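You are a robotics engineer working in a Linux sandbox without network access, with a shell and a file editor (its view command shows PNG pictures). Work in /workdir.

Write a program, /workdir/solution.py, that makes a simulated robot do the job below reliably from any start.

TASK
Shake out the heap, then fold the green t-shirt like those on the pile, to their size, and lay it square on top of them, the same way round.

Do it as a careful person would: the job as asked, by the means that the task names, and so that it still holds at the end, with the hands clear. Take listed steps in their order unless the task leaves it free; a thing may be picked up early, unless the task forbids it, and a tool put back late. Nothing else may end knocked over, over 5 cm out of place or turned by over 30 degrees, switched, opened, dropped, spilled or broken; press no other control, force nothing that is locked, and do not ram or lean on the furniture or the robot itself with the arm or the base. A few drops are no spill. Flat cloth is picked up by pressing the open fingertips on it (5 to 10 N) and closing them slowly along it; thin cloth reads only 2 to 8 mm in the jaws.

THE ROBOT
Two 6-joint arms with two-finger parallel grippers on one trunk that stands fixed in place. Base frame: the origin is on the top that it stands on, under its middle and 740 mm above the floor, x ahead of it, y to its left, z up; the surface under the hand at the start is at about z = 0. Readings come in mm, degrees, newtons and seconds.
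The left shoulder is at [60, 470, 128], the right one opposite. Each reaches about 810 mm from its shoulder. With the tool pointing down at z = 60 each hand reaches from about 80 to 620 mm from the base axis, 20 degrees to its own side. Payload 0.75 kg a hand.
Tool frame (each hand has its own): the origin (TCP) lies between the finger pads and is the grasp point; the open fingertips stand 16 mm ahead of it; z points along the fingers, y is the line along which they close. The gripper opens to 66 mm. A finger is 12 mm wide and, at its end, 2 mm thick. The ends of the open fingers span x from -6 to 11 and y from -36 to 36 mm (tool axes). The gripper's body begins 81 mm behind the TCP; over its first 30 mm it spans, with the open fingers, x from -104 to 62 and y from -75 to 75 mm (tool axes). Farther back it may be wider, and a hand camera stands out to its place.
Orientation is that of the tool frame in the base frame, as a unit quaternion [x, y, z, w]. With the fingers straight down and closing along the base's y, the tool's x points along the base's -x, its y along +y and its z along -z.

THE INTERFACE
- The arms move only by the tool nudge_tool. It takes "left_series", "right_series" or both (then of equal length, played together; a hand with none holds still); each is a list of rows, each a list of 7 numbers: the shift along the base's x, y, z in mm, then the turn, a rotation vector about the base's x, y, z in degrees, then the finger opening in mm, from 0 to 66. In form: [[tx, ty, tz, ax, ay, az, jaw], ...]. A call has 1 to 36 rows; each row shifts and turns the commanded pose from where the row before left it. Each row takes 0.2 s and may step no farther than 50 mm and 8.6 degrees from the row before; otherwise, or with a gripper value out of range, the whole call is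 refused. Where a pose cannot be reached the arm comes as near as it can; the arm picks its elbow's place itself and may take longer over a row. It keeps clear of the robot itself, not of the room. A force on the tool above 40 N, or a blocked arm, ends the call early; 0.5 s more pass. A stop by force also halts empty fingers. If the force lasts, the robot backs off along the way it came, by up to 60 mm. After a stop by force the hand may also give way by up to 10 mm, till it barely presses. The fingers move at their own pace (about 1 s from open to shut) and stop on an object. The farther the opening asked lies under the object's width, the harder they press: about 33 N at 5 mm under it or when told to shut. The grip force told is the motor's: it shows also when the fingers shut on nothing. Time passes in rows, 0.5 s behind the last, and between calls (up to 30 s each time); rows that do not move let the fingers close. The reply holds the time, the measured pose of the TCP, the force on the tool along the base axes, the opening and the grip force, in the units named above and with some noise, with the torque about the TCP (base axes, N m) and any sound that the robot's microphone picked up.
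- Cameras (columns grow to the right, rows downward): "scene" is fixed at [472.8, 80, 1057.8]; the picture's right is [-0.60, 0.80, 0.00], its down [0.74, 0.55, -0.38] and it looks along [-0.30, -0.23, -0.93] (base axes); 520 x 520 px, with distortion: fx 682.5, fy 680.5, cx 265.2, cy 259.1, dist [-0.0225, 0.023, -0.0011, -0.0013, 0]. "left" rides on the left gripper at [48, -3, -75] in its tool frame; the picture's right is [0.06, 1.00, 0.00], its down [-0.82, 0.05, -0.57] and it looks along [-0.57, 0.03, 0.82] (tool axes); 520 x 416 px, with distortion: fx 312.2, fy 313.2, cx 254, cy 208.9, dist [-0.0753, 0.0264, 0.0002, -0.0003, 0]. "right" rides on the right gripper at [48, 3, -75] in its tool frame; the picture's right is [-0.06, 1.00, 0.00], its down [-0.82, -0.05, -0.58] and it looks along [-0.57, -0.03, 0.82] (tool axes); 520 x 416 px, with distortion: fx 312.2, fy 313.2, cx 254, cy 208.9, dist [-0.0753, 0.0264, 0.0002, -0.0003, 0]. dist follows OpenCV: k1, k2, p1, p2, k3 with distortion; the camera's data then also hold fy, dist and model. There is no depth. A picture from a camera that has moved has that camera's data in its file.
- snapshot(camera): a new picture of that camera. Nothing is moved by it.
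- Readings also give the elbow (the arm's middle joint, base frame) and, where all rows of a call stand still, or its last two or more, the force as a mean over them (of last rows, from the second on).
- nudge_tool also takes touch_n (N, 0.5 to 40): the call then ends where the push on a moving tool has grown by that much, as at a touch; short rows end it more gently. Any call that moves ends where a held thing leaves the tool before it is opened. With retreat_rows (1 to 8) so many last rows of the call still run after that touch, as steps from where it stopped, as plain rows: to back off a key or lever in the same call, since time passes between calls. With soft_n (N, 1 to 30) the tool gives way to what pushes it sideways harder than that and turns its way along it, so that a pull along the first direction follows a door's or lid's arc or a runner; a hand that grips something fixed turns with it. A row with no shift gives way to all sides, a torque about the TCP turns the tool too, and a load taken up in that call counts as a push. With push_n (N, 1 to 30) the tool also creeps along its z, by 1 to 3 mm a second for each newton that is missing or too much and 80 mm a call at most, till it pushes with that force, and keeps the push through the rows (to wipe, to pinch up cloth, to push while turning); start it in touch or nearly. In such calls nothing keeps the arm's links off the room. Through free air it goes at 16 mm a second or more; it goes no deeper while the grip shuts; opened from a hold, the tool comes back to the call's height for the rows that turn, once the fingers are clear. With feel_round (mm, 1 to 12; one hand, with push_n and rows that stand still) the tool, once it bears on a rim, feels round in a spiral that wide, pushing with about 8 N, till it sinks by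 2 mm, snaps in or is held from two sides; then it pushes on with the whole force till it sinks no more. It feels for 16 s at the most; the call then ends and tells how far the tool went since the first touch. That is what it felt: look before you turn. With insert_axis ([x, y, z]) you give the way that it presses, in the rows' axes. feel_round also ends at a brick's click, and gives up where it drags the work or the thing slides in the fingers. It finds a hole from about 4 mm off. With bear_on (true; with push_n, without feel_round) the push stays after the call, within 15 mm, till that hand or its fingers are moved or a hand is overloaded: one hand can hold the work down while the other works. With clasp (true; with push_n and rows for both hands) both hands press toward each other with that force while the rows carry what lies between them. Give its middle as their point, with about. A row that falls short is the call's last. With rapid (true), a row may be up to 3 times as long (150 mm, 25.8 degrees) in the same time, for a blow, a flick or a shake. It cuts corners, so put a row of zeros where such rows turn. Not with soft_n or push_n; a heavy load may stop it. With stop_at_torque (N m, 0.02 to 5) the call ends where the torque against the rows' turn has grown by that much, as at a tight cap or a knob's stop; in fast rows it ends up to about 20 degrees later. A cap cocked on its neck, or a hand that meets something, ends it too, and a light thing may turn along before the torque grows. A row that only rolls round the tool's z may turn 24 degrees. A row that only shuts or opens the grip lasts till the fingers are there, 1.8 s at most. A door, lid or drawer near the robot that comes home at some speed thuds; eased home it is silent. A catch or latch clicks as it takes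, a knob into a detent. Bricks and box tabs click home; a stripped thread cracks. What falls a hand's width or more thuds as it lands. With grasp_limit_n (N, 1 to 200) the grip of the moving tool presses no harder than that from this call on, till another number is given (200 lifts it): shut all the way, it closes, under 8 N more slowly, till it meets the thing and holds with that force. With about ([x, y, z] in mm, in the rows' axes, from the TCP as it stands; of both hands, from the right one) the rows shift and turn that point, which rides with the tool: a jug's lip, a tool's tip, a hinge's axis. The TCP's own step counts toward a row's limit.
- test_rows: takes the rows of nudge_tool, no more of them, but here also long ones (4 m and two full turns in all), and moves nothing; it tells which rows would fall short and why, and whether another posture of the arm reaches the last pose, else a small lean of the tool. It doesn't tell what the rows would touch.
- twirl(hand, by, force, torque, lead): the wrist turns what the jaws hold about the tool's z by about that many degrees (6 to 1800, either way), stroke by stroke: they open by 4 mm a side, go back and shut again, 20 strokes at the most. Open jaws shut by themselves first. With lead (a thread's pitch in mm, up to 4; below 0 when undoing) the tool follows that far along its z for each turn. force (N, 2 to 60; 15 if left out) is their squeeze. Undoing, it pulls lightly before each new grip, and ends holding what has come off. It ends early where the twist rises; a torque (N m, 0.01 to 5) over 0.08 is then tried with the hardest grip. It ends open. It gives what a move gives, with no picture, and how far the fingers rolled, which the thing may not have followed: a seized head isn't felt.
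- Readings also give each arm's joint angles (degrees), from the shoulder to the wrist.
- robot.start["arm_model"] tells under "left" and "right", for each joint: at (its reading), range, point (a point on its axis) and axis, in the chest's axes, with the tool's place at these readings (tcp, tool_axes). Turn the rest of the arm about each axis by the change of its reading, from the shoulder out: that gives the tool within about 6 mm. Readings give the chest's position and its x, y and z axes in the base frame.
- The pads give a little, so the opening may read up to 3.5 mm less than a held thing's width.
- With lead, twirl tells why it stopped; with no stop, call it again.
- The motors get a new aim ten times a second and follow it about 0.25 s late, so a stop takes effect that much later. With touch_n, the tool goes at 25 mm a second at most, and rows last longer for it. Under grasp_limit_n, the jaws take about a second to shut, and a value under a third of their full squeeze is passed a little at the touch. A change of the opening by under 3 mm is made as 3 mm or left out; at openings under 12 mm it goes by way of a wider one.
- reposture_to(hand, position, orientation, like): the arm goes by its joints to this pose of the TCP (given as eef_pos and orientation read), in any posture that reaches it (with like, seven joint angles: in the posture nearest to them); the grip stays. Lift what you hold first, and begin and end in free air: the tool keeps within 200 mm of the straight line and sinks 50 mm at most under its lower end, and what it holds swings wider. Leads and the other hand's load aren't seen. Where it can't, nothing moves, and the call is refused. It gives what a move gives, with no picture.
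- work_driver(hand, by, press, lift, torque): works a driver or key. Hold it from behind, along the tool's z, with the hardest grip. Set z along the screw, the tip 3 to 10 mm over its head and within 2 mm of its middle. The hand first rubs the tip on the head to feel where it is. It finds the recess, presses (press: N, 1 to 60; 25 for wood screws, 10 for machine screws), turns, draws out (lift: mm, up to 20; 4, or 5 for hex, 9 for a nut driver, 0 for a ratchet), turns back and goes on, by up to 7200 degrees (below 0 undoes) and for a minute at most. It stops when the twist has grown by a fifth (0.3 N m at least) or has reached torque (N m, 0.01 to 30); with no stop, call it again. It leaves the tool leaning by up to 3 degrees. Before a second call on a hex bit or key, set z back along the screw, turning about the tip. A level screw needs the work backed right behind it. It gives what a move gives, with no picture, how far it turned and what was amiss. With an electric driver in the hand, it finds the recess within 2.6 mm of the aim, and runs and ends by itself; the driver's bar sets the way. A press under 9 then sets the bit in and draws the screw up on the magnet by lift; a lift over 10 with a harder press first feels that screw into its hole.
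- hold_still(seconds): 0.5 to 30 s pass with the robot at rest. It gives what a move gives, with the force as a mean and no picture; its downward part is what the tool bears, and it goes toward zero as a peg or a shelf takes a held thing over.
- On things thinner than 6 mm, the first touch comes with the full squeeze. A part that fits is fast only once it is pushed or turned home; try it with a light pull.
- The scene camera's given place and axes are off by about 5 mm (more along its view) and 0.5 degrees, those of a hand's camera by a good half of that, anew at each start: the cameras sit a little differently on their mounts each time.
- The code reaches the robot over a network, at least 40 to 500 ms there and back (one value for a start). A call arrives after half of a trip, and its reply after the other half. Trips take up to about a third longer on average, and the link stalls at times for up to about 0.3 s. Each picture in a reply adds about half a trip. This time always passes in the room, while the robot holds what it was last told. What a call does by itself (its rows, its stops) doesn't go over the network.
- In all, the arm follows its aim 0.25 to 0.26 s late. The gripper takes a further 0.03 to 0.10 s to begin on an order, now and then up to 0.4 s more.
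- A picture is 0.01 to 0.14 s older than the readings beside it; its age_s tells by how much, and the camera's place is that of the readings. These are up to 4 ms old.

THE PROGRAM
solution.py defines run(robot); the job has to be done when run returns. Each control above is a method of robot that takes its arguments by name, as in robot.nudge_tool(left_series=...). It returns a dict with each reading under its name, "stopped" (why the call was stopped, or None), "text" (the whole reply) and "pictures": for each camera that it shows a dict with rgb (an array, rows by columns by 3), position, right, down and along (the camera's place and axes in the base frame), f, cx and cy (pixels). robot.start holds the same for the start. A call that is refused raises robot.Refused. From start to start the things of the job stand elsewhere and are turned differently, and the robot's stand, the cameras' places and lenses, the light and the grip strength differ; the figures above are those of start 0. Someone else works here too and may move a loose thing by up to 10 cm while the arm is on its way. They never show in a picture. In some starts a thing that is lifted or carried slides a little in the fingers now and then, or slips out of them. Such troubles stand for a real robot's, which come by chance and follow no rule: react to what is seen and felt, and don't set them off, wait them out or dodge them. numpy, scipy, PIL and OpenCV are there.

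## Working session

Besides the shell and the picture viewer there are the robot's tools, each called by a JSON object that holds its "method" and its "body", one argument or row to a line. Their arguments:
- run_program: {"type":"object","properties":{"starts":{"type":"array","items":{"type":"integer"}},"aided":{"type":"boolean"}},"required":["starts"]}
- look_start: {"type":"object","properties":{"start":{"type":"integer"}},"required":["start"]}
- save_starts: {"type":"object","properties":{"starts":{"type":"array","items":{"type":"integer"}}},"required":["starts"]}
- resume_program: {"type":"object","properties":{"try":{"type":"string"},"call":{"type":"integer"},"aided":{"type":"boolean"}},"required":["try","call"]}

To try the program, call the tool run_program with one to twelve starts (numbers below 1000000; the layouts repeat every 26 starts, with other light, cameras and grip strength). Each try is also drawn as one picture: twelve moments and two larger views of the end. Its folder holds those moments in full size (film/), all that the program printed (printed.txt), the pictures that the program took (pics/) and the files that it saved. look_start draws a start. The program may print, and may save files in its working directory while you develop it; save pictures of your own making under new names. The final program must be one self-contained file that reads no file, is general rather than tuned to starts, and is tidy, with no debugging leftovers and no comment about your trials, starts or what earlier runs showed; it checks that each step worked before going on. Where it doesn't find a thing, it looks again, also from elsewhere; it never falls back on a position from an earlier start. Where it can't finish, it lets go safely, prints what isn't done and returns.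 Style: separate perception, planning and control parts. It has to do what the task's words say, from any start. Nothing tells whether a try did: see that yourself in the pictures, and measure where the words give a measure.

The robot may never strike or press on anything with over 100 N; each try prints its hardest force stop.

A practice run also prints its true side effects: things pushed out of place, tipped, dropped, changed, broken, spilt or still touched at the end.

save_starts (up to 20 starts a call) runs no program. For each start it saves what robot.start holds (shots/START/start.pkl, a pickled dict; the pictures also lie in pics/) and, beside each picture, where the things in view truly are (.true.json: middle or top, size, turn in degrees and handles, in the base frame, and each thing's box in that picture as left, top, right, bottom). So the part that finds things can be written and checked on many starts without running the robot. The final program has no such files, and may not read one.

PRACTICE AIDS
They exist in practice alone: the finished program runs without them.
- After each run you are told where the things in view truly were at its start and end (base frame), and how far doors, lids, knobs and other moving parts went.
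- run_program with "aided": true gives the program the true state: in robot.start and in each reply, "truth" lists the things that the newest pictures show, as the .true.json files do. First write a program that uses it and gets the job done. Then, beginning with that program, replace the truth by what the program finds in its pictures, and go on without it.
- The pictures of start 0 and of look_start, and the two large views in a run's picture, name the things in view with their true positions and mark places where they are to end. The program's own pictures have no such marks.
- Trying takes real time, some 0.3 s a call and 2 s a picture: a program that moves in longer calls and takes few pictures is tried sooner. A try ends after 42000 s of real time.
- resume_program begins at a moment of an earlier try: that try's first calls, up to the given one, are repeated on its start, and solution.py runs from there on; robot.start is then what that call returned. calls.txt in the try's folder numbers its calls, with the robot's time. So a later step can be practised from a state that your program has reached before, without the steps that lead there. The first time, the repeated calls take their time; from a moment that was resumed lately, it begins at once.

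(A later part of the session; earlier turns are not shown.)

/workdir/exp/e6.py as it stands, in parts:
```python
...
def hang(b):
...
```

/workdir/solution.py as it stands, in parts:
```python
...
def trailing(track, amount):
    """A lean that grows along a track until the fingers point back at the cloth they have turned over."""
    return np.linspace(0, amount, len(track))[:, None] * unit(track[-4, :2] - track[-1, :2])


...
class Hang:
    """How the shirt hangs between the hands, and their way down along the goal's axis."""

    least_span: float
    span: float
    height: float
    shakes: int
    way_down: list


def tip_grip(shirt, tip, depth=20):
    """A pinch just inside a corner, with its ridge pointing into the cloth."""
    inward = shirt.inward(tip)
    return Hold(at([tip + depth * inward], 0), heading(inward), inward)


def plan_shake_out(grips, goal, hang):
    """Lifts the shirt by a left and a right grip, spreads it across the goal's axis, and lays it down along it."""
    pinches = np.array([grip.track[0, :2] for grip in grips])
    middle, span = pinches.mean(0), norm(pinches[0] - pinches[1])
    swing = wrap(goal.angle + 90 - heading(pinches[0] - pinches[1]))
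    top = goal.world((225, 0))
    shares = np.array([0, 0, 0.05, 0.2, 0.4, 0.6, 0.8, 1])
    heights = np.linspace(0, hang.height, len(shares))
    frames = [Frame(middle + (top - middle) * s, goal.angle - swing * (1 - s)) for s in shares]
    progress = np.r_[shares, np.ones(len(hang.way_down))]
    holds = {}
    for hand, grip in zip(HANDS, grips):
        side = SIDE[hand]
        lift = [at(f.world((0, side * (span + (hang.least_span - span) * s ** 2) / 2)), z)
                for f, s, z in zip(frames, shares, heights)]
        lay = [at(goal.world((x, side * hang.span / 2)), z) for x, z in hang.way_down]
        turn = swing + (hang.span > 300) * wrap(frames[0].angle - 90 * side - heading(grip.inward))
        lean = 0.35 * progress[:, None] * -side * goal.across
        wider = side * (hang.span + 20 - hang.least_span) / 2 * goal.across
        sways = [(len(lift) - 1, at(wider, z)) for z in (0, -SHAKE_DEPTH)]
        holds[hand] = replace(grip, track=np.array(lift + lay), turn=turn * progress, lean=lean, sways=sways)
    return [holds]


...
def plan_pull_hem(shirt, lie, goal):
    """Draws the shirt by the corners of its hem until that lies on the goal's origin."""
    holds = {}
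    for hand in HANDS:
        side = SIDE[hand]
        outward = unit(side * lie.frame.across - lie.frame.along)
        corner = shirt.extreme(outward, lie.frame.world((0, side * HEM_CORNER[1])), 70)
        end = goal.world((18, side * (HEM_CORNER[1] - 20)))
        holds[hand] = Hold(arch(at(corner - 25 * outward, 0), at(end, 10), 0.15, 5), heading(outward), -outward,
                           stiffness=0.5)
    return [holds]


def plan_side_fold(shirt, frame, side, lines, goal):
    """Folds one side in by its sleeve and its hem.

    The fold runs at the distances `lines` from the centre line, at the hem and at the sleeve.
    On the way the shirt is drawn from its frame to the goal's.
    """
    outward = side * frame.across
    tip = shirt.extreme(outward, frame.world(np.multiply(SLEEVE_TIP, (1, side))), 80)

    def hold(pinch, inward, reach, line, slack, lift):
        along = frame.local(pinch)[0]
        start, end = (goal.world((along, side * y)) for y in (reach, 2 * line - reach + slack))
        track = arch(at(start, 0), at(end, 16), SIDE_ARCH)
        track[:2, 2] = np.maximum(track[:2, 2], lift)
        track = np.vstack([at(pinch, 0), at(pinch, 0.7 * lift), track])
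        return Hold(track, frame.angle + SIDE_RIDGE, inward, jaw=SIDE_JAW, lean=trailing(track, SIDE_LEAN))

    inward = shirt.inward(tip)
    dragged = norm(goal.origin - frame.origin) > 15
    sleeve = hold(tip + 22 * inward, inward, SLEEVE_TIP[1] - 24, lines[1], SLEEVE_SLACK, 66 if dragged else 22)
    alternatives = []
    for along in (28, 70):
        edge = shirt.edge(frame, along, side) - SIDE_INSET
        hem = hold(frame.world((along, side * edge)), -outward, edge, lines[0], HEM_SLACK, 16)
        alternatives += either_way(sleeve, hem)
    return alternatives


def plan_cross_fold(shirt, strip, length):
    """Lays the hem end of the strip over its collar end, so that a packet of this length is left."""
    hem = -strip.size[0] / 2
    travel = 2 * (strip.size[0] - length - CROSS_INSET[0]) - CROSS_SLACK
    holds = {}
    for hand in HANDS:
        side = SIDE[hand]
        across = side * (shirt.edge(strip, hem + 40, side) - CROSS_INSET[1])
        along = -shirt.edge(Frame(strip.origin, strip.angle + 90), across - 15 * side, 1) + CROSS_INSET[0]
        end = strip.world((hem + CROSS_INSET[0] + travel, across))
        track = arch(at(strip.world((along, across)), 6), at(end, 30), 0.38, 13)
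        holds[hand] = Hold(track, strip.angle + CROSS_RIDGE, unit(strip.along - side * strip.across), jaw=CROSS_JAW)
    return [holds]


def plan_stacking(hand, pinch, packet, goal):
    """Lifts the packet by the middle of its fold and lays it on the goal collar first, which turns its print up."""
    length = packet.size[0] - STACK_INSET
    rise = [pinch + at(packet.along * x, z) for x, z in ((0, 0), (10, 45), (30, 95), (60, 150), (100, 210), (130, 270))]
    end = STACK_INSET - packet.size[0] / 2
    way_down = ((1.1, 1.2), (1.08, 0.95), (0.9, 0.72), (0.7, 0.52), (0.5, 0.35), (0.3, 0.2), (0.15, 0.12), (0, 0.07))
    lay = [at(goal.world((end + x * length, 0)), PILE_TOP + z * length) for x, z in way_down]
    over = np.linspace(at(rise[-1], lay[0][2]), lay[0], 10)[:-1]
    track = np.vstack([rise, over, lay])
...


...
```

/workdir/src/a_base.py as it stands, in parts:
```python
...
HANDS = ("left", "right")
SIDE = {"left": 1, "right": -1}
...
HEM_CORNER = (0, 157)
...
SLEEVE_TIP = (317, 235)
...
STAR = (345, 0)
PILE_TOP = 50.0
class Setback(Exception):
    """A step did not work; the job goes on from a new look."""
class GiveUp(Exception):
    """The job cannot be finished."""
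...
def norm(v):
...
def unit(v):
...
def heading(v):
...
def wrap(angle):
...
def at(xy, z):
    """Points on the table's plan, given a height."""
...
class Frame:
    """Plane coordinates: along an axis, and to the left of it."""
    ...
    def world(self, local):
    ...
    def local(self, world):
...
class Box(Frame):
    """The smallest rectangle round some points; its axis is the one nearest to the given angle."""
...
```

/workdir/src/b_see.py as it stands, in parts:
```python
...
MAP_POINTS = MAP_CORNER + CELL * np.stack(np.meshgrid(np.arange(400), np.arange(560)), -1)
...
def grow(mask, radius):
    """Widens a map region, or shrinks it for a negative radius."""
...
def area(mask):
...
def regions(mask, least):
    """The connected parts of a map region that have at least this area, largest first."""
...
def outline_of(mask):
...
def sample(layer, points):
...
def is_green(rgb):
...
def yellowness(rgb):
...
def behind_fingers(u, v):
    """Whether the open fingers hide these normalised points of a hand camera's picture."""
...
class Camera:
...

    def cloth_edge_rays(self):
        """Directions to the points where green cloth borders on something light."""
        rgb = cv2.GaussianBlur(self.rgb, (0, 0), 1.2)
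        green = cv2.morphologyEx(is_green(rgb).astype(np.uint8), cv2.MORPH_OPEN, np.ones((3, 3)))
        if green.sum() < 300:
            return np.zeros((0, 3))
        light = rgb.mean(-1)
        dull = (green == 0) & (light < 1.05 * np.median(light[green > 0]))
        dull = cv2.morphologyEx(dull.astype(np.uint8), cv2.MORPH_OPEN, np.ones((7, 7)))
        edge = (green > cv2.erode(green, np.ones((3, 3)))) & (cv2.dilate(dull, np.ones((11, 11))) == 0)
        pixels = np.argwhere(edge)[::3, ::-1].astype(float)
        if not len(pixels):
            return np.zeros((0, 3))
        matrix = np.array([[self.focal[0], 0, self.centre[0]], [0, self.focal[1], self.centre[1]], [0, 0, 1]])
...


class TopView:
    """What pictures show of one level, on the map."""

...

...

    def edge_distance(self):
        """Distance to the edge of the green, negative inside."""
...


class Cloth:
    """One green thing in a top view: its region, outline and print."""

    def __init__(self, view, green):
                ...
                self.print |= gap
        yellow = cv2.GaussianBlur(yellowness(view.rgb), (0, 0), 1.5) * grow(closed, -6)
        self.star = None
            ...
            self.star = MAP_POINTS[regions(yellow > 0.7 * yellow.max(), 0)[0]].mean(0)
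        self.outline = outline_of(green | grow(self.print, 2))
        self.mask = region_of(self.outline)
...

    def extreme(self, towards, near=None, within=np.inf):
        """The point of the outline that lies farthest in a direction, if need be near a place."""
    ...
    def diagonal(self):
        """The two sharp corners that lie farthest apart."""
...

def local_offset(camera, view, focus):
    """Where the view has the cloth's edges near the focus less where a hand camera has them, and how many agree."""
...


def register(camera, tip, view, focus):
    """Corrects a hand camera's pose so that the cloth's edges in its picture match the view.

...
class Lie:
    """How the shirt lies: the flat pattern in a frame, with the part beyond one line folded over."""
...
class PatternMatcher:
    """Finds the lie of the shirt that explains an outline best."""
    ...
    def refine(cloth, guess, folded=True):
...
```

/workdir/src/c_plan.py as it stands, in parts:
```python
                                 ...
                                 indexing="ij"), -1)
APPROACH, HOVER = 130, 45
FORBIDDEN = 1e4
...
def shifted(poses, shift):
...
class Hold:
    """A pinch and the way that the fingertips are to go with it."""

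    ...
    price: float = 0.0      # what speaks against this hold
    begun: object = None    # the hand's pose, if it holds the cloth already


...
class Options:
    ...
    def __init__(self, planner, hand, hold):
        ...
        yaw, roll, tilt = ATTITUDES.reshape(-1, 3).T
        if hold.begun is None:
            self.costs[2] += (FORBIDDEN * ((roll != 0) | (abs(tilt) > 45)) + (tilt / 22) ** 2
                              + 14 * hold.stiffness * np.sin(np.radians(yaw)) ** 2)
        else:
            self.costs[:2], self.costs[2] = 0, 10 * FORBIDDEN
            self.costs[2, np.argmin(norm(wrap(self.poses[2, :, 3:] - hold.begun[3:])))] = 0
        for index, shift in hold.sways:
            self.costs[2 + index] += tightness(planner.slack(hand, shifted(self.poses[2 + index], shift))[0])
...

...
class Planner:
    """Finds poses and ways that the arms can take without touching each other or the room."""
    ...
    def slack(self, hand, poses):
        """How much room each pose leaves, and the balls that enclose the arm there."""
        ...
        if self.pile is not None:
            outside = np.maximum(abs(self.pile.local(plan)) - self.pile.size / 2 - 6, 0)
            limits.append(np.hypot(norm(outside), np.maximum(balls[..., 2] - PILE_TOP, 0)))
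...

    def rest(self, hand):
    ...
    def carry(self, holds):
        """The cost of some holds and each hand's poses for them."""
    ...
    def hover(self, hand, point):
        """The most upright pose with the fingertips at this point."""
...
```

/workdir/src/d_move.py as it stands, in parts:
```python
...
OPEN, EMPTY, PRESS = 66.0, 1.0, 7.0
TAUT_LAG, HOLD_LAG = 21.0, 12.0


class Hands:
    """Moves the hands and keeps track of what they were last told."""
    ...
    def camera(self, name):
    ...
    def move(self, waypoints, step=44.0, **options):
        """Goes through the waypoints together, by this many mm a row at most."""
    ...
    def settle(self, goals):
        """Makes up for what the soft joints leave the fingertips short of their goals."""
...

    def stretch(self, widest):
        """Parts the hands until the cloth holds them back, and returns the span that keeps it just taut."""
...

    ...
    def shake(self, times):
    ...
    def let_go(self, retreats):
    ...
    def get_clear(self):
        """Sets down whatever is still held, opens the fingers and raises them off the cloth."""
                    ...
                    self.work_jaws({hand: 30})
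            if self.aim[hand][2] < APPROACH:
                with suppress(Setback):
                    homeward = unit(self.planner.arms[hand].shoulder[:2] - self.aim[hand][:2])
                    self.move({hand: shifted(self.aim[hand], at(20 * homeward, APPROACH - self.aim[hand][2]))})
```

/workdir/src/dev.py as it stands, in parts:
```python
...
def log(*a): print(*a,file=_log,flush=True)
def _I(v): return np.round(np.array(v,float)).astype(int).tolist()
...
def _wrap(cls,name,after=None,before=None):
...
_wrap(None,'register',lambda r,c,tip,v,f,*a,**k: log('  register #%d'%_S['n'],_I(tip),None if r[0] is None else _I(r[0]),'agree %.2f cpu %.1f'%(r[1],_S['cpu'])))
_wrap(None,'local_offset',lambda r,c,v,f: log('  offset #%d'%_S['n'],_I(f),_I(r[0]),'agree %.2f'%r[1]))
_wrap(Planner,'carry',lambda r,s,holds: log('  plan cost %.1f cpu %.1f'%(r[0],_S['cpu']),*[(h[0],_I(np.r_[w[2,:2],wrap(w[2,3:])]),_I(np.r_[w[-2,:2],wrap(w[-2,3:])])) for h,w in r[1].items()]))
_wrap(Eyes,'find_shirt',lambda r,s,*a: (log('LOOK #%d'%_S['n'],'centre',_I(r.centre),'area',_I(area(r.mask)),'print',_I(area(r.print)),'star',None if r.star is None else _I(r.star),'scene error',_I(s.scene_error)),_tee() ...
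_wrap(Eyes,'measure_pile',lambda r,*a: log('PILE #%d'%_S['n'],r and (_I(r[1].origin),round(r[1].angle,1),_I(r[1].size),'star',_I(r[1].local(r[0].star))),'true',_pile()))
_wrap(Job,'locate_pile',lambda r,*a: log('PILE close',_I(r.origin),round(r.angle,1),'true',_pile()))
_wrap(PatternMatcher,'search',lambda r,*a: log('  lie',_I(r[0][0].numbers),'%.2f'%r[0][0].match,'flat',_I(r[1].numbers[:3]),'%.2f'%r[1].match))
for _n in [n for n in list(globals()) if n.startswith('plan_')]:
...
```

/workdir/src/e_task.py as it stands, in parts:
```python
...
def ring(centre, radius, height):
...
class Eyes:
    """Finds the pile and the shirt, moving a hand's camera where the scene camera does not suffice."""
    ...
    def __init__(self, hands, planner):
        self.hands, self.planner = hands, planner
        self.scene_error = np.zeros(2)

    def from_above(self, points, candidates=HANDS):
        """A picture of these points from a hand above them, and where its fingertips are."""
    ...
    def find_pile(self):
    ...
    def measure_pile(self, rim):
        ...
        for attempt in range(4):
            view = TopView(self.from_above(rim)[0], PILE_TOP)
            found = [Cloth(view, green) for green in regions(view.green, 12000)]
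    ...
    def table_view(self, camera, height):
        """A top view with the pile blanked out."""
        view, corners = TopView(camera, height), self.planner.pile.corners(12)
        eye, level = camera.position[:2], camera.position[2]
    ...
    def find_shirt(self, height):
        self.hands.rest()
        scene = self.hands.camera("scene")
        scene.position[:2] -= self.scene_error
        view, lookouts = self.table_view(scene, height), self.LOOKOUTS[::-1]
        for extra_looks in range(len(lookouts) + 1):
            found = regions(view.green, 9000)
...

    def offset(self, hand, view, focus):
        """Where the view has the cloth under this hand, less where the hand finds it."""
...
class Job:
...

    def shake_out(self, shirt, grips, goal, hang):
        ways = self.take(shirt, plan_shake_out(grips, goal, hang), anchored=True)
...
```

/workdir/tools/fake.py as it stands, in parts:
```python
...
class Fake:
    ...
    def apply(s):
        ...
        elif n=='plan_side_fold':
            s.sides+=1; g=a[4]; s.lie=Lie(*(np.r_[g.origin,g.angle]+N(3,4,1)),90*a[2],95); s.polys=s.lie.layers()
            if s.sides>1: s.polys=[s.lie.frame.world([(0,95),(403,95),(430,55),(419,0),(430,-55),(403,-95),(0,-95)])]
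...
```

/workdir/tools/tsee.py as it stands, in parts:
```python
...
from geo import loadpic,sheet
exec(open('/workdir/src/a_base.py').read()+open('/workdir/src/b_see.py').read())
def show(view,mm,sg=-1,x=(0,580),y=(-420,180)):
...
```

View /workdir/view/a.png

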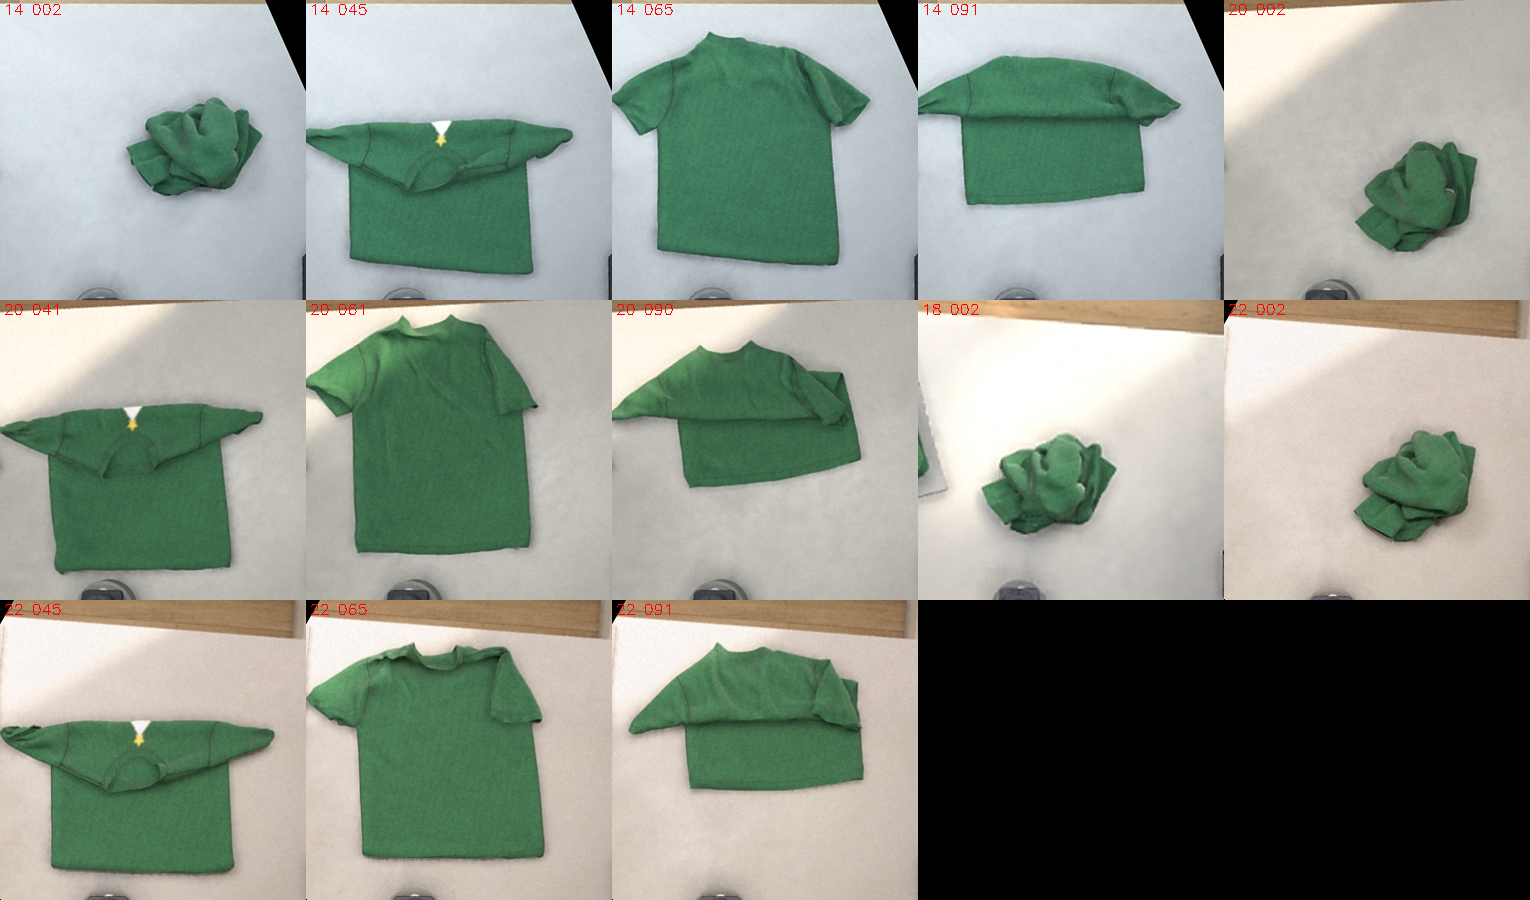

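```bash
cd /workdir; for s in 3 4 5 6 9 10 12 14 16 18 20 22; do echo "== $s $(grep VARIANT runs/014_start$s/log.txt)"; python - <<E
import re
L=open('runs/014_start$s/log.txt').read().split('\n')
o=[]
for l in L:
    if l.startswith('LOOK') and o: break
    m=re.findall(r'[lr] \[(-?\d+),(-?\d+),(-?\d+)\] c\[(-?\d+),(-?\d+).*?w([\d.]+)',l)
    if len(m)==2 and l.split()[0] in('carry','shake','pinch'):
        a,b=[list(map(float,x)) for x in m]
        o.append('%s%d(%.1f,%.1f)'%(l[0],((a[0]-b[0])**2+(a[1]-b[1])**2)**.5,a[5],b[5]))
    if 'SETBACK' in l: o.append(l[:90])
print(' '.join(o))
E
done
```

```text
== 3 VARIANT W=75
p207(3.8,3.8) c352(3.5,3.5) c366(3.5,3.5) c385(3.5,3.5) c403(3.5,3.5) c422(3.5,3.5) c439(3.5,3.5) c458(3.5,3.5) s464(3.5,3.5) c473(3.5,3.5) c488(3.5,3.5)
== 4 VARIANT W=75;STYLE="along";JAW=26
p192(3.6,4.2) c349(3.4,3.6) c365(3.4,3.6) c385(3.4,3.6) c401(3.4,3.6) c419(3.4,3.6) c436(3.4,3.6) c451(3.4,3.6) s457(3.4,3.6) c464(3.4,3.6) c482(3.1,3.1)
== 5 VARIANT W=100;DEPTH=28
p194(3.8,2.9) c354(3.2,2.5) c369(3.2,2.5) c386(3.2,2.5) c402(3.2,2.5) c419(3.2,2.5) c435(3.2,2.5) c450(3.2,2.5) s453(3.2,2.5) c462(3.2,2.5) c460(3.2,2.5) c469(3.2,2.2)
== 6 VARIANT W=100;STYLE="along";SH=1
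p201(4.4,3.6) c348(3.8,3.2) c367(3.8,3.2) c386(3.8,3.2) c405(3.8,3.2) c422(3.8,3.2) c440(3.8,3.2) c457(3.8,3.2) s471(3.8,3.2) c479(3.8,3.2) c477(3.6,3.2)
== 9 VARIANT W=125;SH=1;DEPTH=28
p199(3.2,3.2) c360(2.8,2.4) c372(2.4,2.8) c390(2.4,2.8) c407(2.6,2.8) c424(2.2,2.8) c438(2.4,2.8) c450(2.4,2.6) s453(2.4,2.6) c459(2.8,2.6) c456(2.6,2.6) SETBACK in play : stopped in row 17 (left hand): the held thing left the tool; the command
== 10 VARIANT W=125;STYLE="along"
p194(3.2,3.2) c350(3.0,3.0) c366(3.0,3.0) c383(3.0,3.0) c400(3.0,3.0) c418(3.0,3.0) c435(3.0,3.0) c450(3.0,3.0) s462(3.0,2.5) c471(3.0,2.5) c482(3.0,2.3)
== 12 VARIANT W=150;DEPTH=28
p189(3.9,3.1) c348(3.4,2.8) c364(3.4,2.8) c381(3.4,2.8) c398(3.4,2.8) c416(3.4,2.8) c433(3.4,2.8) c447(3.4,2.8) s455(3.4,2.8) c461(3.4,2.8) c459(3.4,2.8) c463(3.4,2.8)
== 14 VARIANT MODE="top";W=68
p201(3.1,3.2) c350(2.9,2.8) c368(2.9,2.8) c385(2.9,2.8) c401(2.9,2.8) c419(2.9,2.8) c437(2.9,2.8) c453(2.9,2.8) s460(2.9,2.8) c468(2.9,2.8) c487(2.9,2.4)
== 16 VARIANT MODE="top";W=68;JAW=24;DEPTH=28
p185(3.8,4.8) c350(3.4,3.8) c364(3.4,3.8) c383(3.4,3.8) c400(3.4,3.8) c417(3.4,3.8) c433(3.1,3.8) SETBACK in play : stopped in row 1 (right hand): the held thing left the tool; the command
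== 18 VARIANT MODE="top";W=80;D=56
SETBACK in offset : the cloth is not where it was seen
== 20 VARIANT MODE="top";W=68;D=72;JAW=36;DEPTH=28
p189(3.4,4.1) c351(3.4,3.5) c367(3.4,3.5) c385(3.4,3.5) c403(3.4,3.5) c421(3.4,3.4) c439(3.4,3.4) c459(3.4,2.9) s460(3.4,2.9) c470(3.4,2.9) c487(3.4,2.9)
== 22 VARIANT MODE="top";W=80;D=50;JAW=34
p202(3.1,3.4) c348(2.8,2.8) c368(2.8,2.8) c385(2.8,2.8) c403(2.8,2.8) c421(2.8,2.8) c439(2.8,2.8) c457(2.8,2.8) s466(2.8,2.5) c476(2.8,2.5) c490(2.8,2.5)
```

```bash
cd /workdir && mv src/exp.py src/exp014.txt && python - <<'E'
import re
def sub(f,a,b):
    s=open(f).read(); assert a in s,(f,a[:50]); open(f,'w').write(s.replace(a,b))
def cut(f,a,b,new=''):
    s=open(f).read(); i=s.index(a); j=s.index(b,i); open(f,'w').write(s[:i]+new+s[j:])
f='src/b_see.py'
cut(f,'    def cloth_edge_rays','class TopView','''    def cloth_edge_rays(self):
        """Directions to points on the edges of green cloth."""
        green = is_green(cv2.GaussianBlur(self.rgb, (0, 0), 1.2)).astype(np.uint8)
        green = cv2.morphologyEx(cv2.morphologyEx(green, cv2.MORPH_OPEN, np.ones((3, 3))), cv2.MORPH_CLOSE, np.ones((9, 9)))
        contours, _ = cv2.findContours(green, cv2.RETR_LIST, cv2.CHAIN_APPROX_NONE)
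        pixels = np.vstack([np.zeros((1, 2))] + [c[::3, 0] for c in contours if cv2.contourArea(c) > 1500])
        matrix = np.array([[self.focal[0], 0, self.centre[0]], [0, self.focal[1], self.centre[1]], [0, 0, 1]])
        flat = cv2.undistortPoints(pixels[:, None], matrix, self.distortion)[:, 0]
        inside = ((pixels > 5) & (pixels < np.array(self.rgb.shape[1::-1]) - 6)).all(-1)
        return at(flat[inside & ~behind_fingers(*flat.T)], 1.0) @ self.axes


''')
E
cat > tools/ed.py <<'E'
def sub(f,a,b):
    f='/workdir/src/'+f; s=open(f).read(); assert s.count(a)==1,(f,s.count(a),a[:60]); open(f,'w').write(s.replace(a,b))
def cut(f,a,b,new=''):
    f='/workdir/src/'+f; s=open(f).read(); i=s.index(a); j=s.index(b,i+1) if b else len(s); open(f,'w').write(s[:i]+new+s[j:])
E
cd tools; ls ../runs/014_start18/pics ../runs/014_start6/pics | grep png | tr '\n' ' '; python toff.py '014_start18/pics/01[0-9]_[lr]*.png' '014_start6/pics/0[1-9]*_[lr]*.png' '014_start20/pics/04*_[lr]*.png'
```

```text
000_left.png 000_right.png 000_scene.png 002_scene.png 004_left.png 007_left.png 009_scene.png 013_left.png 014_right.png 019_scene.png 000_left.png 000_right.png 000_scene.png 002_scene.png 004_left.png 007_left.png 009_scene.png 013_left.png 014_right.png 040_scene.png 044_left.png 045_right.png 050_scene.png 
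```

View /workdir/view/a.png

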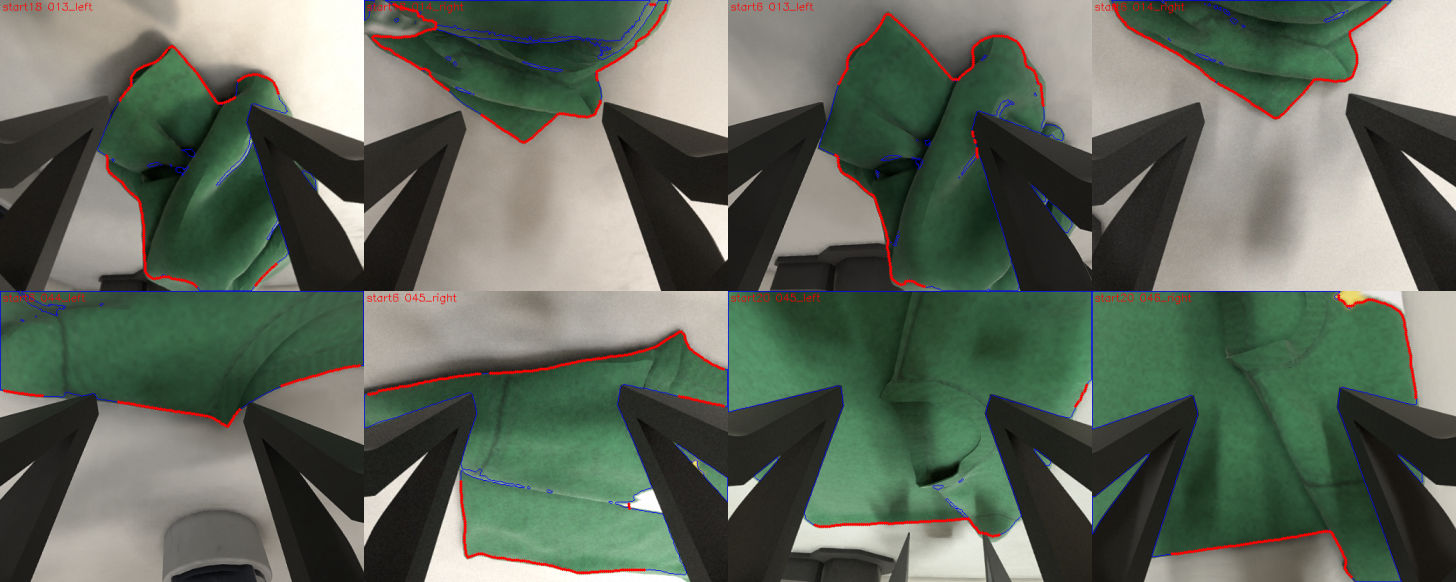

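```bash
cd /workdir/tools && cat > ../src/c_ways.py <<'E'

# ----------------------------------------------------------------------------- planning: the cloth
# Each function returns alternatives; an alternative gives a hold for each hand that takes part.

HEM_LINE = 60
SHAKE_DEPTH = 100
FLAP_HOLD, FLAP_JAW, FLAP_SLACK = (70, 68), 36, 8
SLEEVE_SLACK, HEM_SLACK, CROSS_SLACK = 30, 18, 30
SIDE_LEAN, SIDE_RIDGE, SIDE_INSET, SIDE_JAW, SIDE_RISE, SIDE_DROP = 0.4, 0, 14, 30, 1.0, 16
CROSS_RIDGE, CROSS_JAW, CROSS_INSET, CROSS_LEAN, CROSS_RISE = 0, 44, (22, 14), 0.3, 1.0
STACK_LEAN, STACK_JAW, STACK_INSET = 0.5, 50, 17


@dataclass
class Hang:
    """How the shirt hangs between the hands, and their way down along the goal's axis."""

    span: float
    top: tuple
    shakes: int
    way_down: list


SPREAD = Hang(450, (225, 395), 2, [(150, 375), (70, 335), (0, 300), (3, 265), (45, 208), (90, 160), (140, 112),
                                   (185, 77), (230, 46), (272, 14)])
SET_DOWN = Hang(390, (0, 350), 0, [(0, 300), (5, 240), (40, 160), (90, 90), (130, 45), (160, 14)])


def over(start, end, rise=1.0):
    """The way that turns a flap over without pulling at what lies flat."""
    share, height = np.transpose([(0, 0), (0.05, 0.12), (0.15, 0.26), (0.3, 0.36), (0.45, 0.4),
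                                  (0.6, 0.33), (0.75, 0.22), (0.9, 0.09), (1, 0)])
    return start + share[:, None] * (end - start) + height[:, None] * (0, 0, rise * norm((end - start)[:2]))


def trailing(track, amount):
    """A lean that grows along a track until the fingers point back at the cloth they have turned over."""
    return np.linspace(0, amount, len(track))[:, None] * unit(track[0, :2] - track[-1, :2])


def either_way(first, second):
    return [dict(zip(HANDS, pair)) for pair in ((first, second), (second, first))]


def tip_grip(shirt, tip, depth=20):
    """A pinch just inside a corner, with its ridge pointing into the cloth."""
    inward = shirt.inward(tip)
    return Hold(at([tip + depth * inward], 0), heading(inward), inward)


def plan_shake_out(grips, goal, hang):
    """Lifts the shirt by a left and a right grip, spreads it across the goal's axis, and lays it down along it."""
    pinches = np.array([grip.track[0, :2] for grip in grips])
    middle, span = pinches.mean(0), norm(pinches[0] - pinches[1])
    swing = wrap(goal.angle + 90 - heading(pinches[0] - pinches[1]))
    top = goal.world((hang.top[0], 0))
    shares = np.array([0, 0, 0.05, 0.2, 0.4, 0.6, 0.8, 1, 1])
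    heights = np.r_[np.linspace(0, hang.top[1], len(shares) - 1), hang.top[1]]
    spans = np.r_[span + (0.85 * hang.span - span) * shares[:-1] ** (2 if span < 0.85 * hang.span else 0.3), hang.span]
    frames = [Frame(middle + (top - middle) * s, goal.angle - swing * (1 - s)) for s in shares]
    progress = np.r_[shares, np.ones(len(hang.way_down))]
    holds = {}
    for hand, grip in zip(HANDS, grips):
        side = SIDE[hand]
        lift = [at(f.world((0, side * s / 2)), z) for f, s, z in zip(frames, spans, heights)]
        lay = [at(goal.world((x, side * hang.span / 2)), z) for x, z in hang.way_down]
        turn = swing + (hang.span > 300) * wrap(frames[0].angle - 90 * side - heading(grip.inward))
        lean = 0.35 * progress[:, None] * -side * goal.across
        sways = [(len(lift) - 1, (0, 0, -SHAKE_DEPTH))] if hang.shakes else []
        holds[hand] = replace(grip, track=np.array(lift + lay), turn=turn * progress, lean=lean, sways=sways)
    return [holds]


def plan_open_collar(shirt, frame):
    """Takes the shoulders, which lie folded back on top, by their edge and turns them over."""
    holds = {}
    for hand in HANDS:
        along, across = FLAP_HOLD[0], SIDE[hand] * FLAP_HOLD[1]
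        star = frame.local(shirt.star)
        track = over(at(frame.world(star + (-along, across)), 6),
                     at(frame.world((STAR[0] + along - FLAP_SLACK, across + star[1] / 2)), 12))
        holds[hand] = Hold(track, frame.angle + 90, frame.along, jaw=FLAP_JAW, lean=trailing(track, 0.7), blind=True)
    return [holds]


def plan_pull_hem(shirt, lie, goal):
    """Draws the shirt by the corners of its hem until that lies on the goal's origin."""
    holds = {}
    for hand in HANDS:
        side = SIDE[hand]
        outward = unit(side * lie.frame.across - lie.frame.along)
        pinch = shirt.extreme(outward, lie.frame.world((0, side * HEM_CORNER[1])), 70) - 25 * outward
        end = goal.world((18, lie.frame.local(pinch)[1]))
        holds[hand] = Hold(over(at(pinch, 0), at(end, 10), 0.3), heading(outward), -outward, stiffness=0.5)
    return [holds]


def plan_side_fold(shirt, frame, side, lines):
    """Folds one side in by its sleeve and its hem.

    The fold runs at the distances `lines` from the centre line, at the hem and at the sleeve.
    """
    outward = side * frame.across
    tip = shirt.extreme(unit(outward + 0.15 * frame.along), frame.world(np.multiply(SLEEVE_TIP, (1, side))), 80)

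    def hold(pinch, inward, line, slack):
        along, across = frame.local(pinch)
        end = frame.world((along, side * (2 * line + slack) - across))
        track = over(at(pinch, 0), at(end, SIDE_DROP), SIDE_RISE)
        return Hold(track, frame.angle + SIDE_RIDGE, inward, jaw=SIDE_JAW, lean=trailing(track, SIDE_LEAN))

    inward = shirt.inward(tip)
    sleeve = hold(tip + 22 * inward, inward, lines[1], SLEEVE_SLACK)
    alternatives = []
    for along, price in ((28, 0), (70, 5)):
        edge = shirt.edge(frame, along, side) - SIDE_INSET
        hem = hold(frame.world((along, side * edge)), -outward, lines[0], HEM_SLACK)
        alternatives += either_way(sleeve, replace(hem, price=price))
    return alternatives


def plan_cross_fold(shirt, strip, length):
    """Lays the hem end of the strip over its collar end, so that a packet of this length is left."""
    hem = -strip.size[0] / 2
    travel = 2 * (strip.size[0] - length - CROSS_INSET[0]) - CROSS_SLACK
    holds = {}
    for hand in HANDS:
        side = SIDE[hand]
        across = side * (shirt.edge(strip, hem + 40, side) - CROSS_INSET[1])
        along = -shirt.edge(Frame(strip.origin, strip.angle + 90), across - 15 * side, 1) + CROSS_INSET[0]
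        end = strip.world((hem + CROSS_INSET[0] + travel, across))
        track = over(at(strip.world((along, across)), 6), at(end, 30), CROSS_RISE)
        holds[hand] = Hold(track, strip.angle + CROSS_RIDGE, unit(strip.along - side * strip.across), jaw=CROSS_JAW,
                           lean=trailing(track, CROSS_LEAN))
    return [holds]


def plan_stacking(hand, pinch, packet, goal):
    """Lifts the packet by the middle of its fold and lays it on the goal collar first, which turns its print up."""
    length = packet.size[0] - STACK_INSET
    rise = [pinch + at(packet.along * x, z) for x, z in ((0, 0), (10, 45), (30, 95), (60, 150), (100, 210), (130, 270))]
    end = STACK_INSET - packet.size[0] / 2
    way_down = ((1.1, 1.2), (1.08, 0.95), (0.9, 0.72), (0.7, 0.52), (0.5, 0.35), (0.3, 0.2), (0.15, 0.12), (0, 0.07))
    lay = [at(goal.world((end + x * length, 0)), PILE_TOP + z * length) for x, z in way_down]
    across = np.linspace(at(rise[-1], lay[0][2]), lay[0], 10)[:-1]
    track = np.vstack([rise, across, lay])
    progress = np.r_[np.zeros(len(rise)), np.linspace(0, 1, len(across)), np.ones(len(lay))]
    lean = np.r_[np.zeros(len(track) - len(lay)), np.linspace(0, STACK_LEAN, len(lay))][:, None] * goal.along
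    turn = wrap(goal.angle - packet.angle + 180)
    turns = [turn] if abs(turn) < 120 else [turn, turn - np.sign(turn) * 360]
    return [{hand: Hold(track, packet.angle + 90, packet.along, STACK_JAW, t * progress, lean, stiffness=12)} for t in turns]
E
python - <<'E'
from ed import *
sub('b_see.py','inside & ~behind_fingers(*flat.T)','inside & ~behind_fingers(1.08 * flat[:, 0], flat[:, 1] + 0.02)')
cut('b_see.py','def local_offset','def register','''def local_offset(camera, view, focus, expected):
    """Where the view has the cloth's edges near the focus less where a hand camera has them, and how many agree."""
    rays = camera.cloth_edge_rays()
    rays = rays[rays[:, 2] < -0.5 * norm(rays)]
    points = (camera.position + rays * ((view.height - camera.position[2]) / rays[:, 2:]))[:, :2] + expected
    points = points[sample(grow(view.seen, -4), points) > 0.5]
    distance = norm(points - focus)
    if np.count_nonzero(distance < 70) < 8:
        return expected, 0.0
    weight = np.exp(-((distance - distance.min()) / 32) ** 2)
    weight /= weight.sum()
    shifts = np.array(list(itertools.product(np.arange(-39, 40, 1.5), repeat=2)))
    errors = abs(sample(view.edge_distance(), points + shifts[:, None]).reshape(len(shifts), -1))
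    best = np.argmin(np.log1p((errors / 2.5) ** 2) @ weight + (norm(shifts) / 26) ** 2)
    return expected + shifts[best], (errors[best] < 5) @ weight


''')
sub('c_plan.py','''    begun: object = None    # the hand's pose, if it holds the cloth already
''','''    blind: bool = False     # no edge of the cloth is near enough to guide the hand
''')
cut('c_plan.py','        if hold.begun is None','        for index, shift in hold.sways','''        self.costs[2] += (FORBIDDEN * ((roll != 0) | (abs(tilt) > 45)) + (tilt / 22) ** 2
                          + 14 * hold.stiffness * np.sin(np.radians(yaw)) ** 2)
''')
sub('c_plan.py','self.pile.size / 2 - 6, 0)','self.pile.size / 2 - PILE_MARGIN, 0)')
sub('c_plan.py','APPROACH, HOVER = 130, 45','APPROACH, HOVER, PILE_MARGIN = 130, 45, 16')
cut('d_move.py','    def stretch','    def shake')
sub('d_move.py','TAUT_LAG, HOLD_LAG = 21.0, 12.0\n','')
cut('d_move.py','''            if self.aim[hand][2] < APPROACH:''',None,'''            if self.aim[hand][2] < APPROACH:
                homeward = unit(self.planner.arms[hand].shoulder[:2] - self.aim[hand][:2])
                raised = [shifted(self.aim[hand], at(back * homeward, APPROACH - self.aim[hand][2])) for back in (0, 20, 50)]
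                with suppress(Setback):
                    self.move({hand: max(raised, key=lambda pose: min(self.planner.slack(hand, pose)[0][0], 20))})

''')
f='e_task.py'
sub(f,'''        self.scene_error = np.zeros(2)
''','''        self.offsets = {hand: [] for hand in HANDS}
''')
sub(f,'''        scene = self.hands.camera("scene")
        scene.position[:2] -= self.scene_error
        view, lookouts = self.table_view(scene, height), self.LOOKOUTS[::-1]
''','''        view, lookouts = self.table_view(self.hands.camera("scene"), height), self.LOOKOUTS[::-1]
''')
sub(f,'self.planner.pile.corners(12)','self.planner.pile.corners(PILE_MARGIN)')
cut(f,'    def offset(self','def run','''    def usual_offset(self, hand):
        """Where the scene camera has things, less where this hand has found them so far."""
        return np.median(self.offsets[hand][-3:], axis=0) if self.offsets[hand] else np.zeros(2)

    def offset(self, hand, view, focus, expected):
        """Where the view has the cloth under this hand, less where the hand finds it."""
        offset, agreement = local_offset(self.hands.camera(hand), view, focus, expected)
        if agreement < AGREEMENT:
            raise Setback("the cloth is not where it was seen")
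        return offset

    def locate_pile(self, top, box):
        """Moves the pile's box to where the nearer hand finds its print from close above."""
        hand = HANDS[int(box.origin[1] < 0)]
        star, place = box.local(top.star), top.star
        for _ in range(3):
            self.hands.rest(**{hand: self.planner.hover(hand, at(place, PILE_TOP + 50))})
            view = TopView(self.hands.camera(hand), PILE_TOP)
            found = find_star(view, view.seen & (norm(MAP_POINTS - place) < 90))
            if found is not None and norm(found - place) < 20:
                box.origin = found - star @ box.axes
                return box
            place = top.centre if found is None else found
        raise Setback("the pile is not where it was seen")


# ----------------------------------------------------------------------------- the job

AGREEMENT = 0.4


class Job:
    def __init__(self, robot):
        self.planner = Planner(robot.start)
        self.hands = Hands(robot, self.planner)
        self.eyes = Eyes(self.hands, self.planner)
        self.matcher = PatternMatcher()
        self.shaken = False

    @property
    def pile_side(self):
        return int(np.sign(self.planner.pile.origin[1]))

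    def workplace(self):
        """Where the middle of the hem is to lie: ahead of the trunk, with the sleeve clear of the pile."""
        corners = self.planner.pile.corners()
        room = min(self.pile_side * corners[:, 1]) if corners[:, 0].max() > 300 else np.inf
        return Frame((HEM_LINE, self.pile_side * np.clip(room - 275, -140, -60)), 0)

    def cheapest(self, alternatives):
        lowest, best = FORBIDDEN, None
        for holds in alternatives:
            if sum(hold.price for hold in holds.values()) < lowest:
                cost, ways = self.planner.carry(holds)
                if cost < lowest:
                    lowest, best = cost, (ways, holds)
        if best is None:
            raise Setback("the shirt lies out of reach")
        return best

    def take(self, shirt, alternatives, anchored=False):
        """Pinches the shirt in the cheapest of some ways, and returns each hand's poses from there on.

        The ways follow the cloth as the hands find it; anchored ones keep their planned ends.
        """
        ways, holds = self.cheapest(alternatives)
        offsets = {hand: self.eyes.usual_offset(hand) for hand in ways}
        self.hands.rest(**{hand: way[0] for hand, way in ways.items()})
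        self.hands.move({hand: shifted(way[1], -offsets[hand]) for hand, way in ways.items()})
        found = {hand: self.eyes.offset(hand, shirt.view, way[2, :2], offsets[hand])
                 for hand, way in ways.items() if not holds[hand].blind}
        for hand, offset in found.items():
            self.eyes.offsets[hand].append(offset)
        for hand, way in ways.items():
            share = np.clip(np.linspace(1.5, -1.5, len(way)), 0, 1)[:, None] if anchored else 1
            way[:, :2] -= share * found.get(hand, offsets[hand])
        self.hands.pinch({hand: way[2] for hand, way in ways.items()}, holds)
        return {hand: way[3:] for hand, way in ways.items()}

    def put(self, ways, settle=True):
        self.hands.carry({hand: way[:-1] for hand, way in ways.items()})
        if settle:
            self.hands.settle({hand: way[-2] for hand, way in ways.items()})
        self.hands.let_go({hand: way[-1] for hand, way in ways.items()})

    def shake_out(self, shirt, tips, goal, hang):
        ways = self.take(shirt, plan_shake_out([tip_grip(shirt, tip) for tip in tips], goal, hang), anchored=True)
        top = -len(hang.way_down) - 1
        self.hands.carry({hand: way[:top] for hand, way in ways.items()}, step=44)
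        if hang.shakes:
            self.hands.shake(hang.shakes)
        self.put({hand: way[top:] for hand, way in ways.items()}, settle=False)
        self.shaken = True

    def turn_over(self, shirt, goal):
        """Lays the shirt on its other face: a quarter turn, a change of hands, and another quarter turn."""
        side = self.pile_side
        tips = [shirt.extreme(np.array([0, s])) for s in (1, -1)]
        self.shake_out(shirt, tips, Frame((300, -100 * side), 90 * side), SET_DOWN)
        shirt = self.eyes.find_shirt(4)
        self.shake_out(shirt, [shirt.extreme(np.array([s * side, 0])) for s in (1, -1)], goal, SPREAD)

    def spread(self):
        """Shakes the shirt out and works on it until it lies flat on its front at the workplace."""
        goal = self.workplace()
        for _ in range(6):
            try:
                shirt = self.eyes.find_shirt(4)
                flat = self.matcher.refine(shirt, Lie(*(shirt.centre - (215, 0)), 0), folded=False)
                laid = self.matcher.refine(shirt, Lie(*(shirt.centre - (150, 0)), 0, 0, 60))
                if not self.shaken or max(flat.match, laid.match) < 0.7:
                    self.shake_out(shirt, sorted(shirt.diagonal(), key=lambda tip: -tip[1]), goal, SPREAD)
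                elif area(shirt.print) > 2200:
                    self.turn_over(shirt, goal)
                elif shirt.star is not None:
                    self.put(self.take(shirt, plan_open_collar(shirt, laid.frame)))
                elif flat.match < 0.8:
                    self.shake_out(shirt, sorted(shirt.diagonal(), key=lambda tip: -tip[1]), goal, SPREAD)
                elif flat.frame.origin[0] > HEM_LINE + 50 or abs(flat.frame.angle) > 12:
                    self.put(self.take(shirt, plan_pull_hem(shirt, flat, goal)))
                else:
                    return shirt, flat
            except Setback:
                self.hands.get_clear()
        raise GiveUp("the shirt could not be spread flat")

    def fold_sides(self, shirt, lie):
        side, width, frame = self.pile_side, self.planner.pile.size[1], lie.frame
        self.put(self.take(shirt, plan_side_fold(shirt, frame, side, [width / 2] * 2)))
        shirt = self.eyes.find_shirt(8)
        frame = self.matcher.refine(shirt, Lie(*frame.origin, frame.angle, 90 * side, width / 2)).frame
        lines = [width / 2 + 0.6 * (width / 2 - shirt.edge(frame, along, side)) for along in (40, 320)]
        self.put(self.take(shirt, plan_side_fold(shirt, frame, -side, lines)))
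        return frame.angle

    def fold_across(self, angle):
        shirt = self.eyes.find_shirt(12)
        strip = Box(shirt.outline, angle)
        self.put(self.take(shirt, plan_cross_fold(shirt, strip, self.planner.pile.size[0])))
        return strip.angle

    def stack(self, angle):
        hand = HANDS[self.pile_side < 0]
        goal = self.planner.pile
        shirt = self.eyes.find_shirt(18)
        packet = Box(shirt.outline, angle)
        fold = -shirt.edge(Frame(packet.origin, packet.angle + 90), 0, 1)
        pinch = at(packet.world((fold + STACK_INSET, 0)), 12)
        self.put(self.take(shirt, plan_stacking(hand, pinch, packet, goal), anchored=True))
        self.eyes.from_above(ring(goal.origin, 120, PILE_TOP + 30))

    def do(self):
        self.hands.get_clear()
        self.planner.pile = self.eyes.locate_pile(*self.eyes.find_pile())
        self.stack(self.fold_across(self.fold_sides(*self.spread())))


''')
sub(f,'view = TopView(self.from_above(rim)[0], PILE_TOP)','view = TopView(self.from_above(rim)[0], PILE_TOP - 12)')
cut('b_see.py','        yellow = cv2.GaussianBlur','        self.outline = outline_of(green |','''        self.star = find_star(view, grow(closed, -6))
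''')
sub('b_see.py','class Cloth:','''def find_star(view, within):
    """The middle of the print's yellow star, if it shows in this region."""
    yellow = cv2.GaussianBlur(yellowness(view.rgb), (0, 0), 1.5) * within
    return MAP_POINTS[regions(yellow > 0.7 * yellow.max(), 0)[0]].mean(0) if yellow.max() > 0.1 else None


class Cloth:''')
f='dev.py'
sub(f,"lambda r,c,v,f: log('  offset #%d'%_S['n'],_I(f),_I(r[0]),'agree %.2f'%r[1])","lambda r,c,v,f,e: log('  offset #%d'%_S['n'],_I(f),_I(r[0]),'exp',_I(e),'agree %.2f'%r[1],_I(_S['green t-shirt']['neck']) if 'green t-shirt' in _S else '')")
sub(f,",'scene error',_I(s.scene_error)","")
sub(f,"_wrap(Job,'locate_pile'","_wrap(Eyes,'locate_pile'")
sub(f,"_wrap(PatternMatcher,'search',lambda r,*a: log('  lie',_I(r[0][0].numbers),'%.2f'%r[0][0].match,'flat',_I(r[1].numbers[:3]),'%.2f'%r[1].match))","""_rf=PatternMatcher.refine
def _refine(*a,**k):
    r=_rf(*a,**k); log('  lie',_I(r.numbers),'%.2f'%r.match); return r
PatternMatcher.refine=staticmethod(_refine)""")
E
sed -i 's/s.sides+=1; g=a\[4\]/s.sides+=1; g=a[1]/' fake.py
export OMP_NUM_THREADS=1; python make.py; (python fake.py 0 1 3 > /tmp/a.txt & python fake.py 4 7 21 > /tmp/b.txt; wait); cat /tmp/a.txt /tmp/b.txt
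```

```text
[]
0 t 125 cpu 10 slack 2 gap 35 plan_stacking []
1 t 175 cpu 12 slack 3 gap 38 plan_stacking []
3 t 121 cpu 10 slack 5 gap 36 plan_stacking []
Not done: the shirt could not be spread flat
4 t 12 cpu 7 slack 25 gap 99 plan_shake_out ['SETBACK in take : the shirt lies out of reach', 'SETBACK in take : the shirt lies out of reach', 'SETBACK in take : the shirt lies out of reach']
Not done: the shirt could not be spread flat
7 t 10 cpu 7 slack 12 gap 99 plan_shake_out ['SETBACK in take : the shirt lies out of reach', 'SETBACK in take : the shirt lies out of reach', 'SETBACK in take : the shirt lies out of reach']
21 t 178 cpu 13 slack -0 gap 33 plan_stacking []
```

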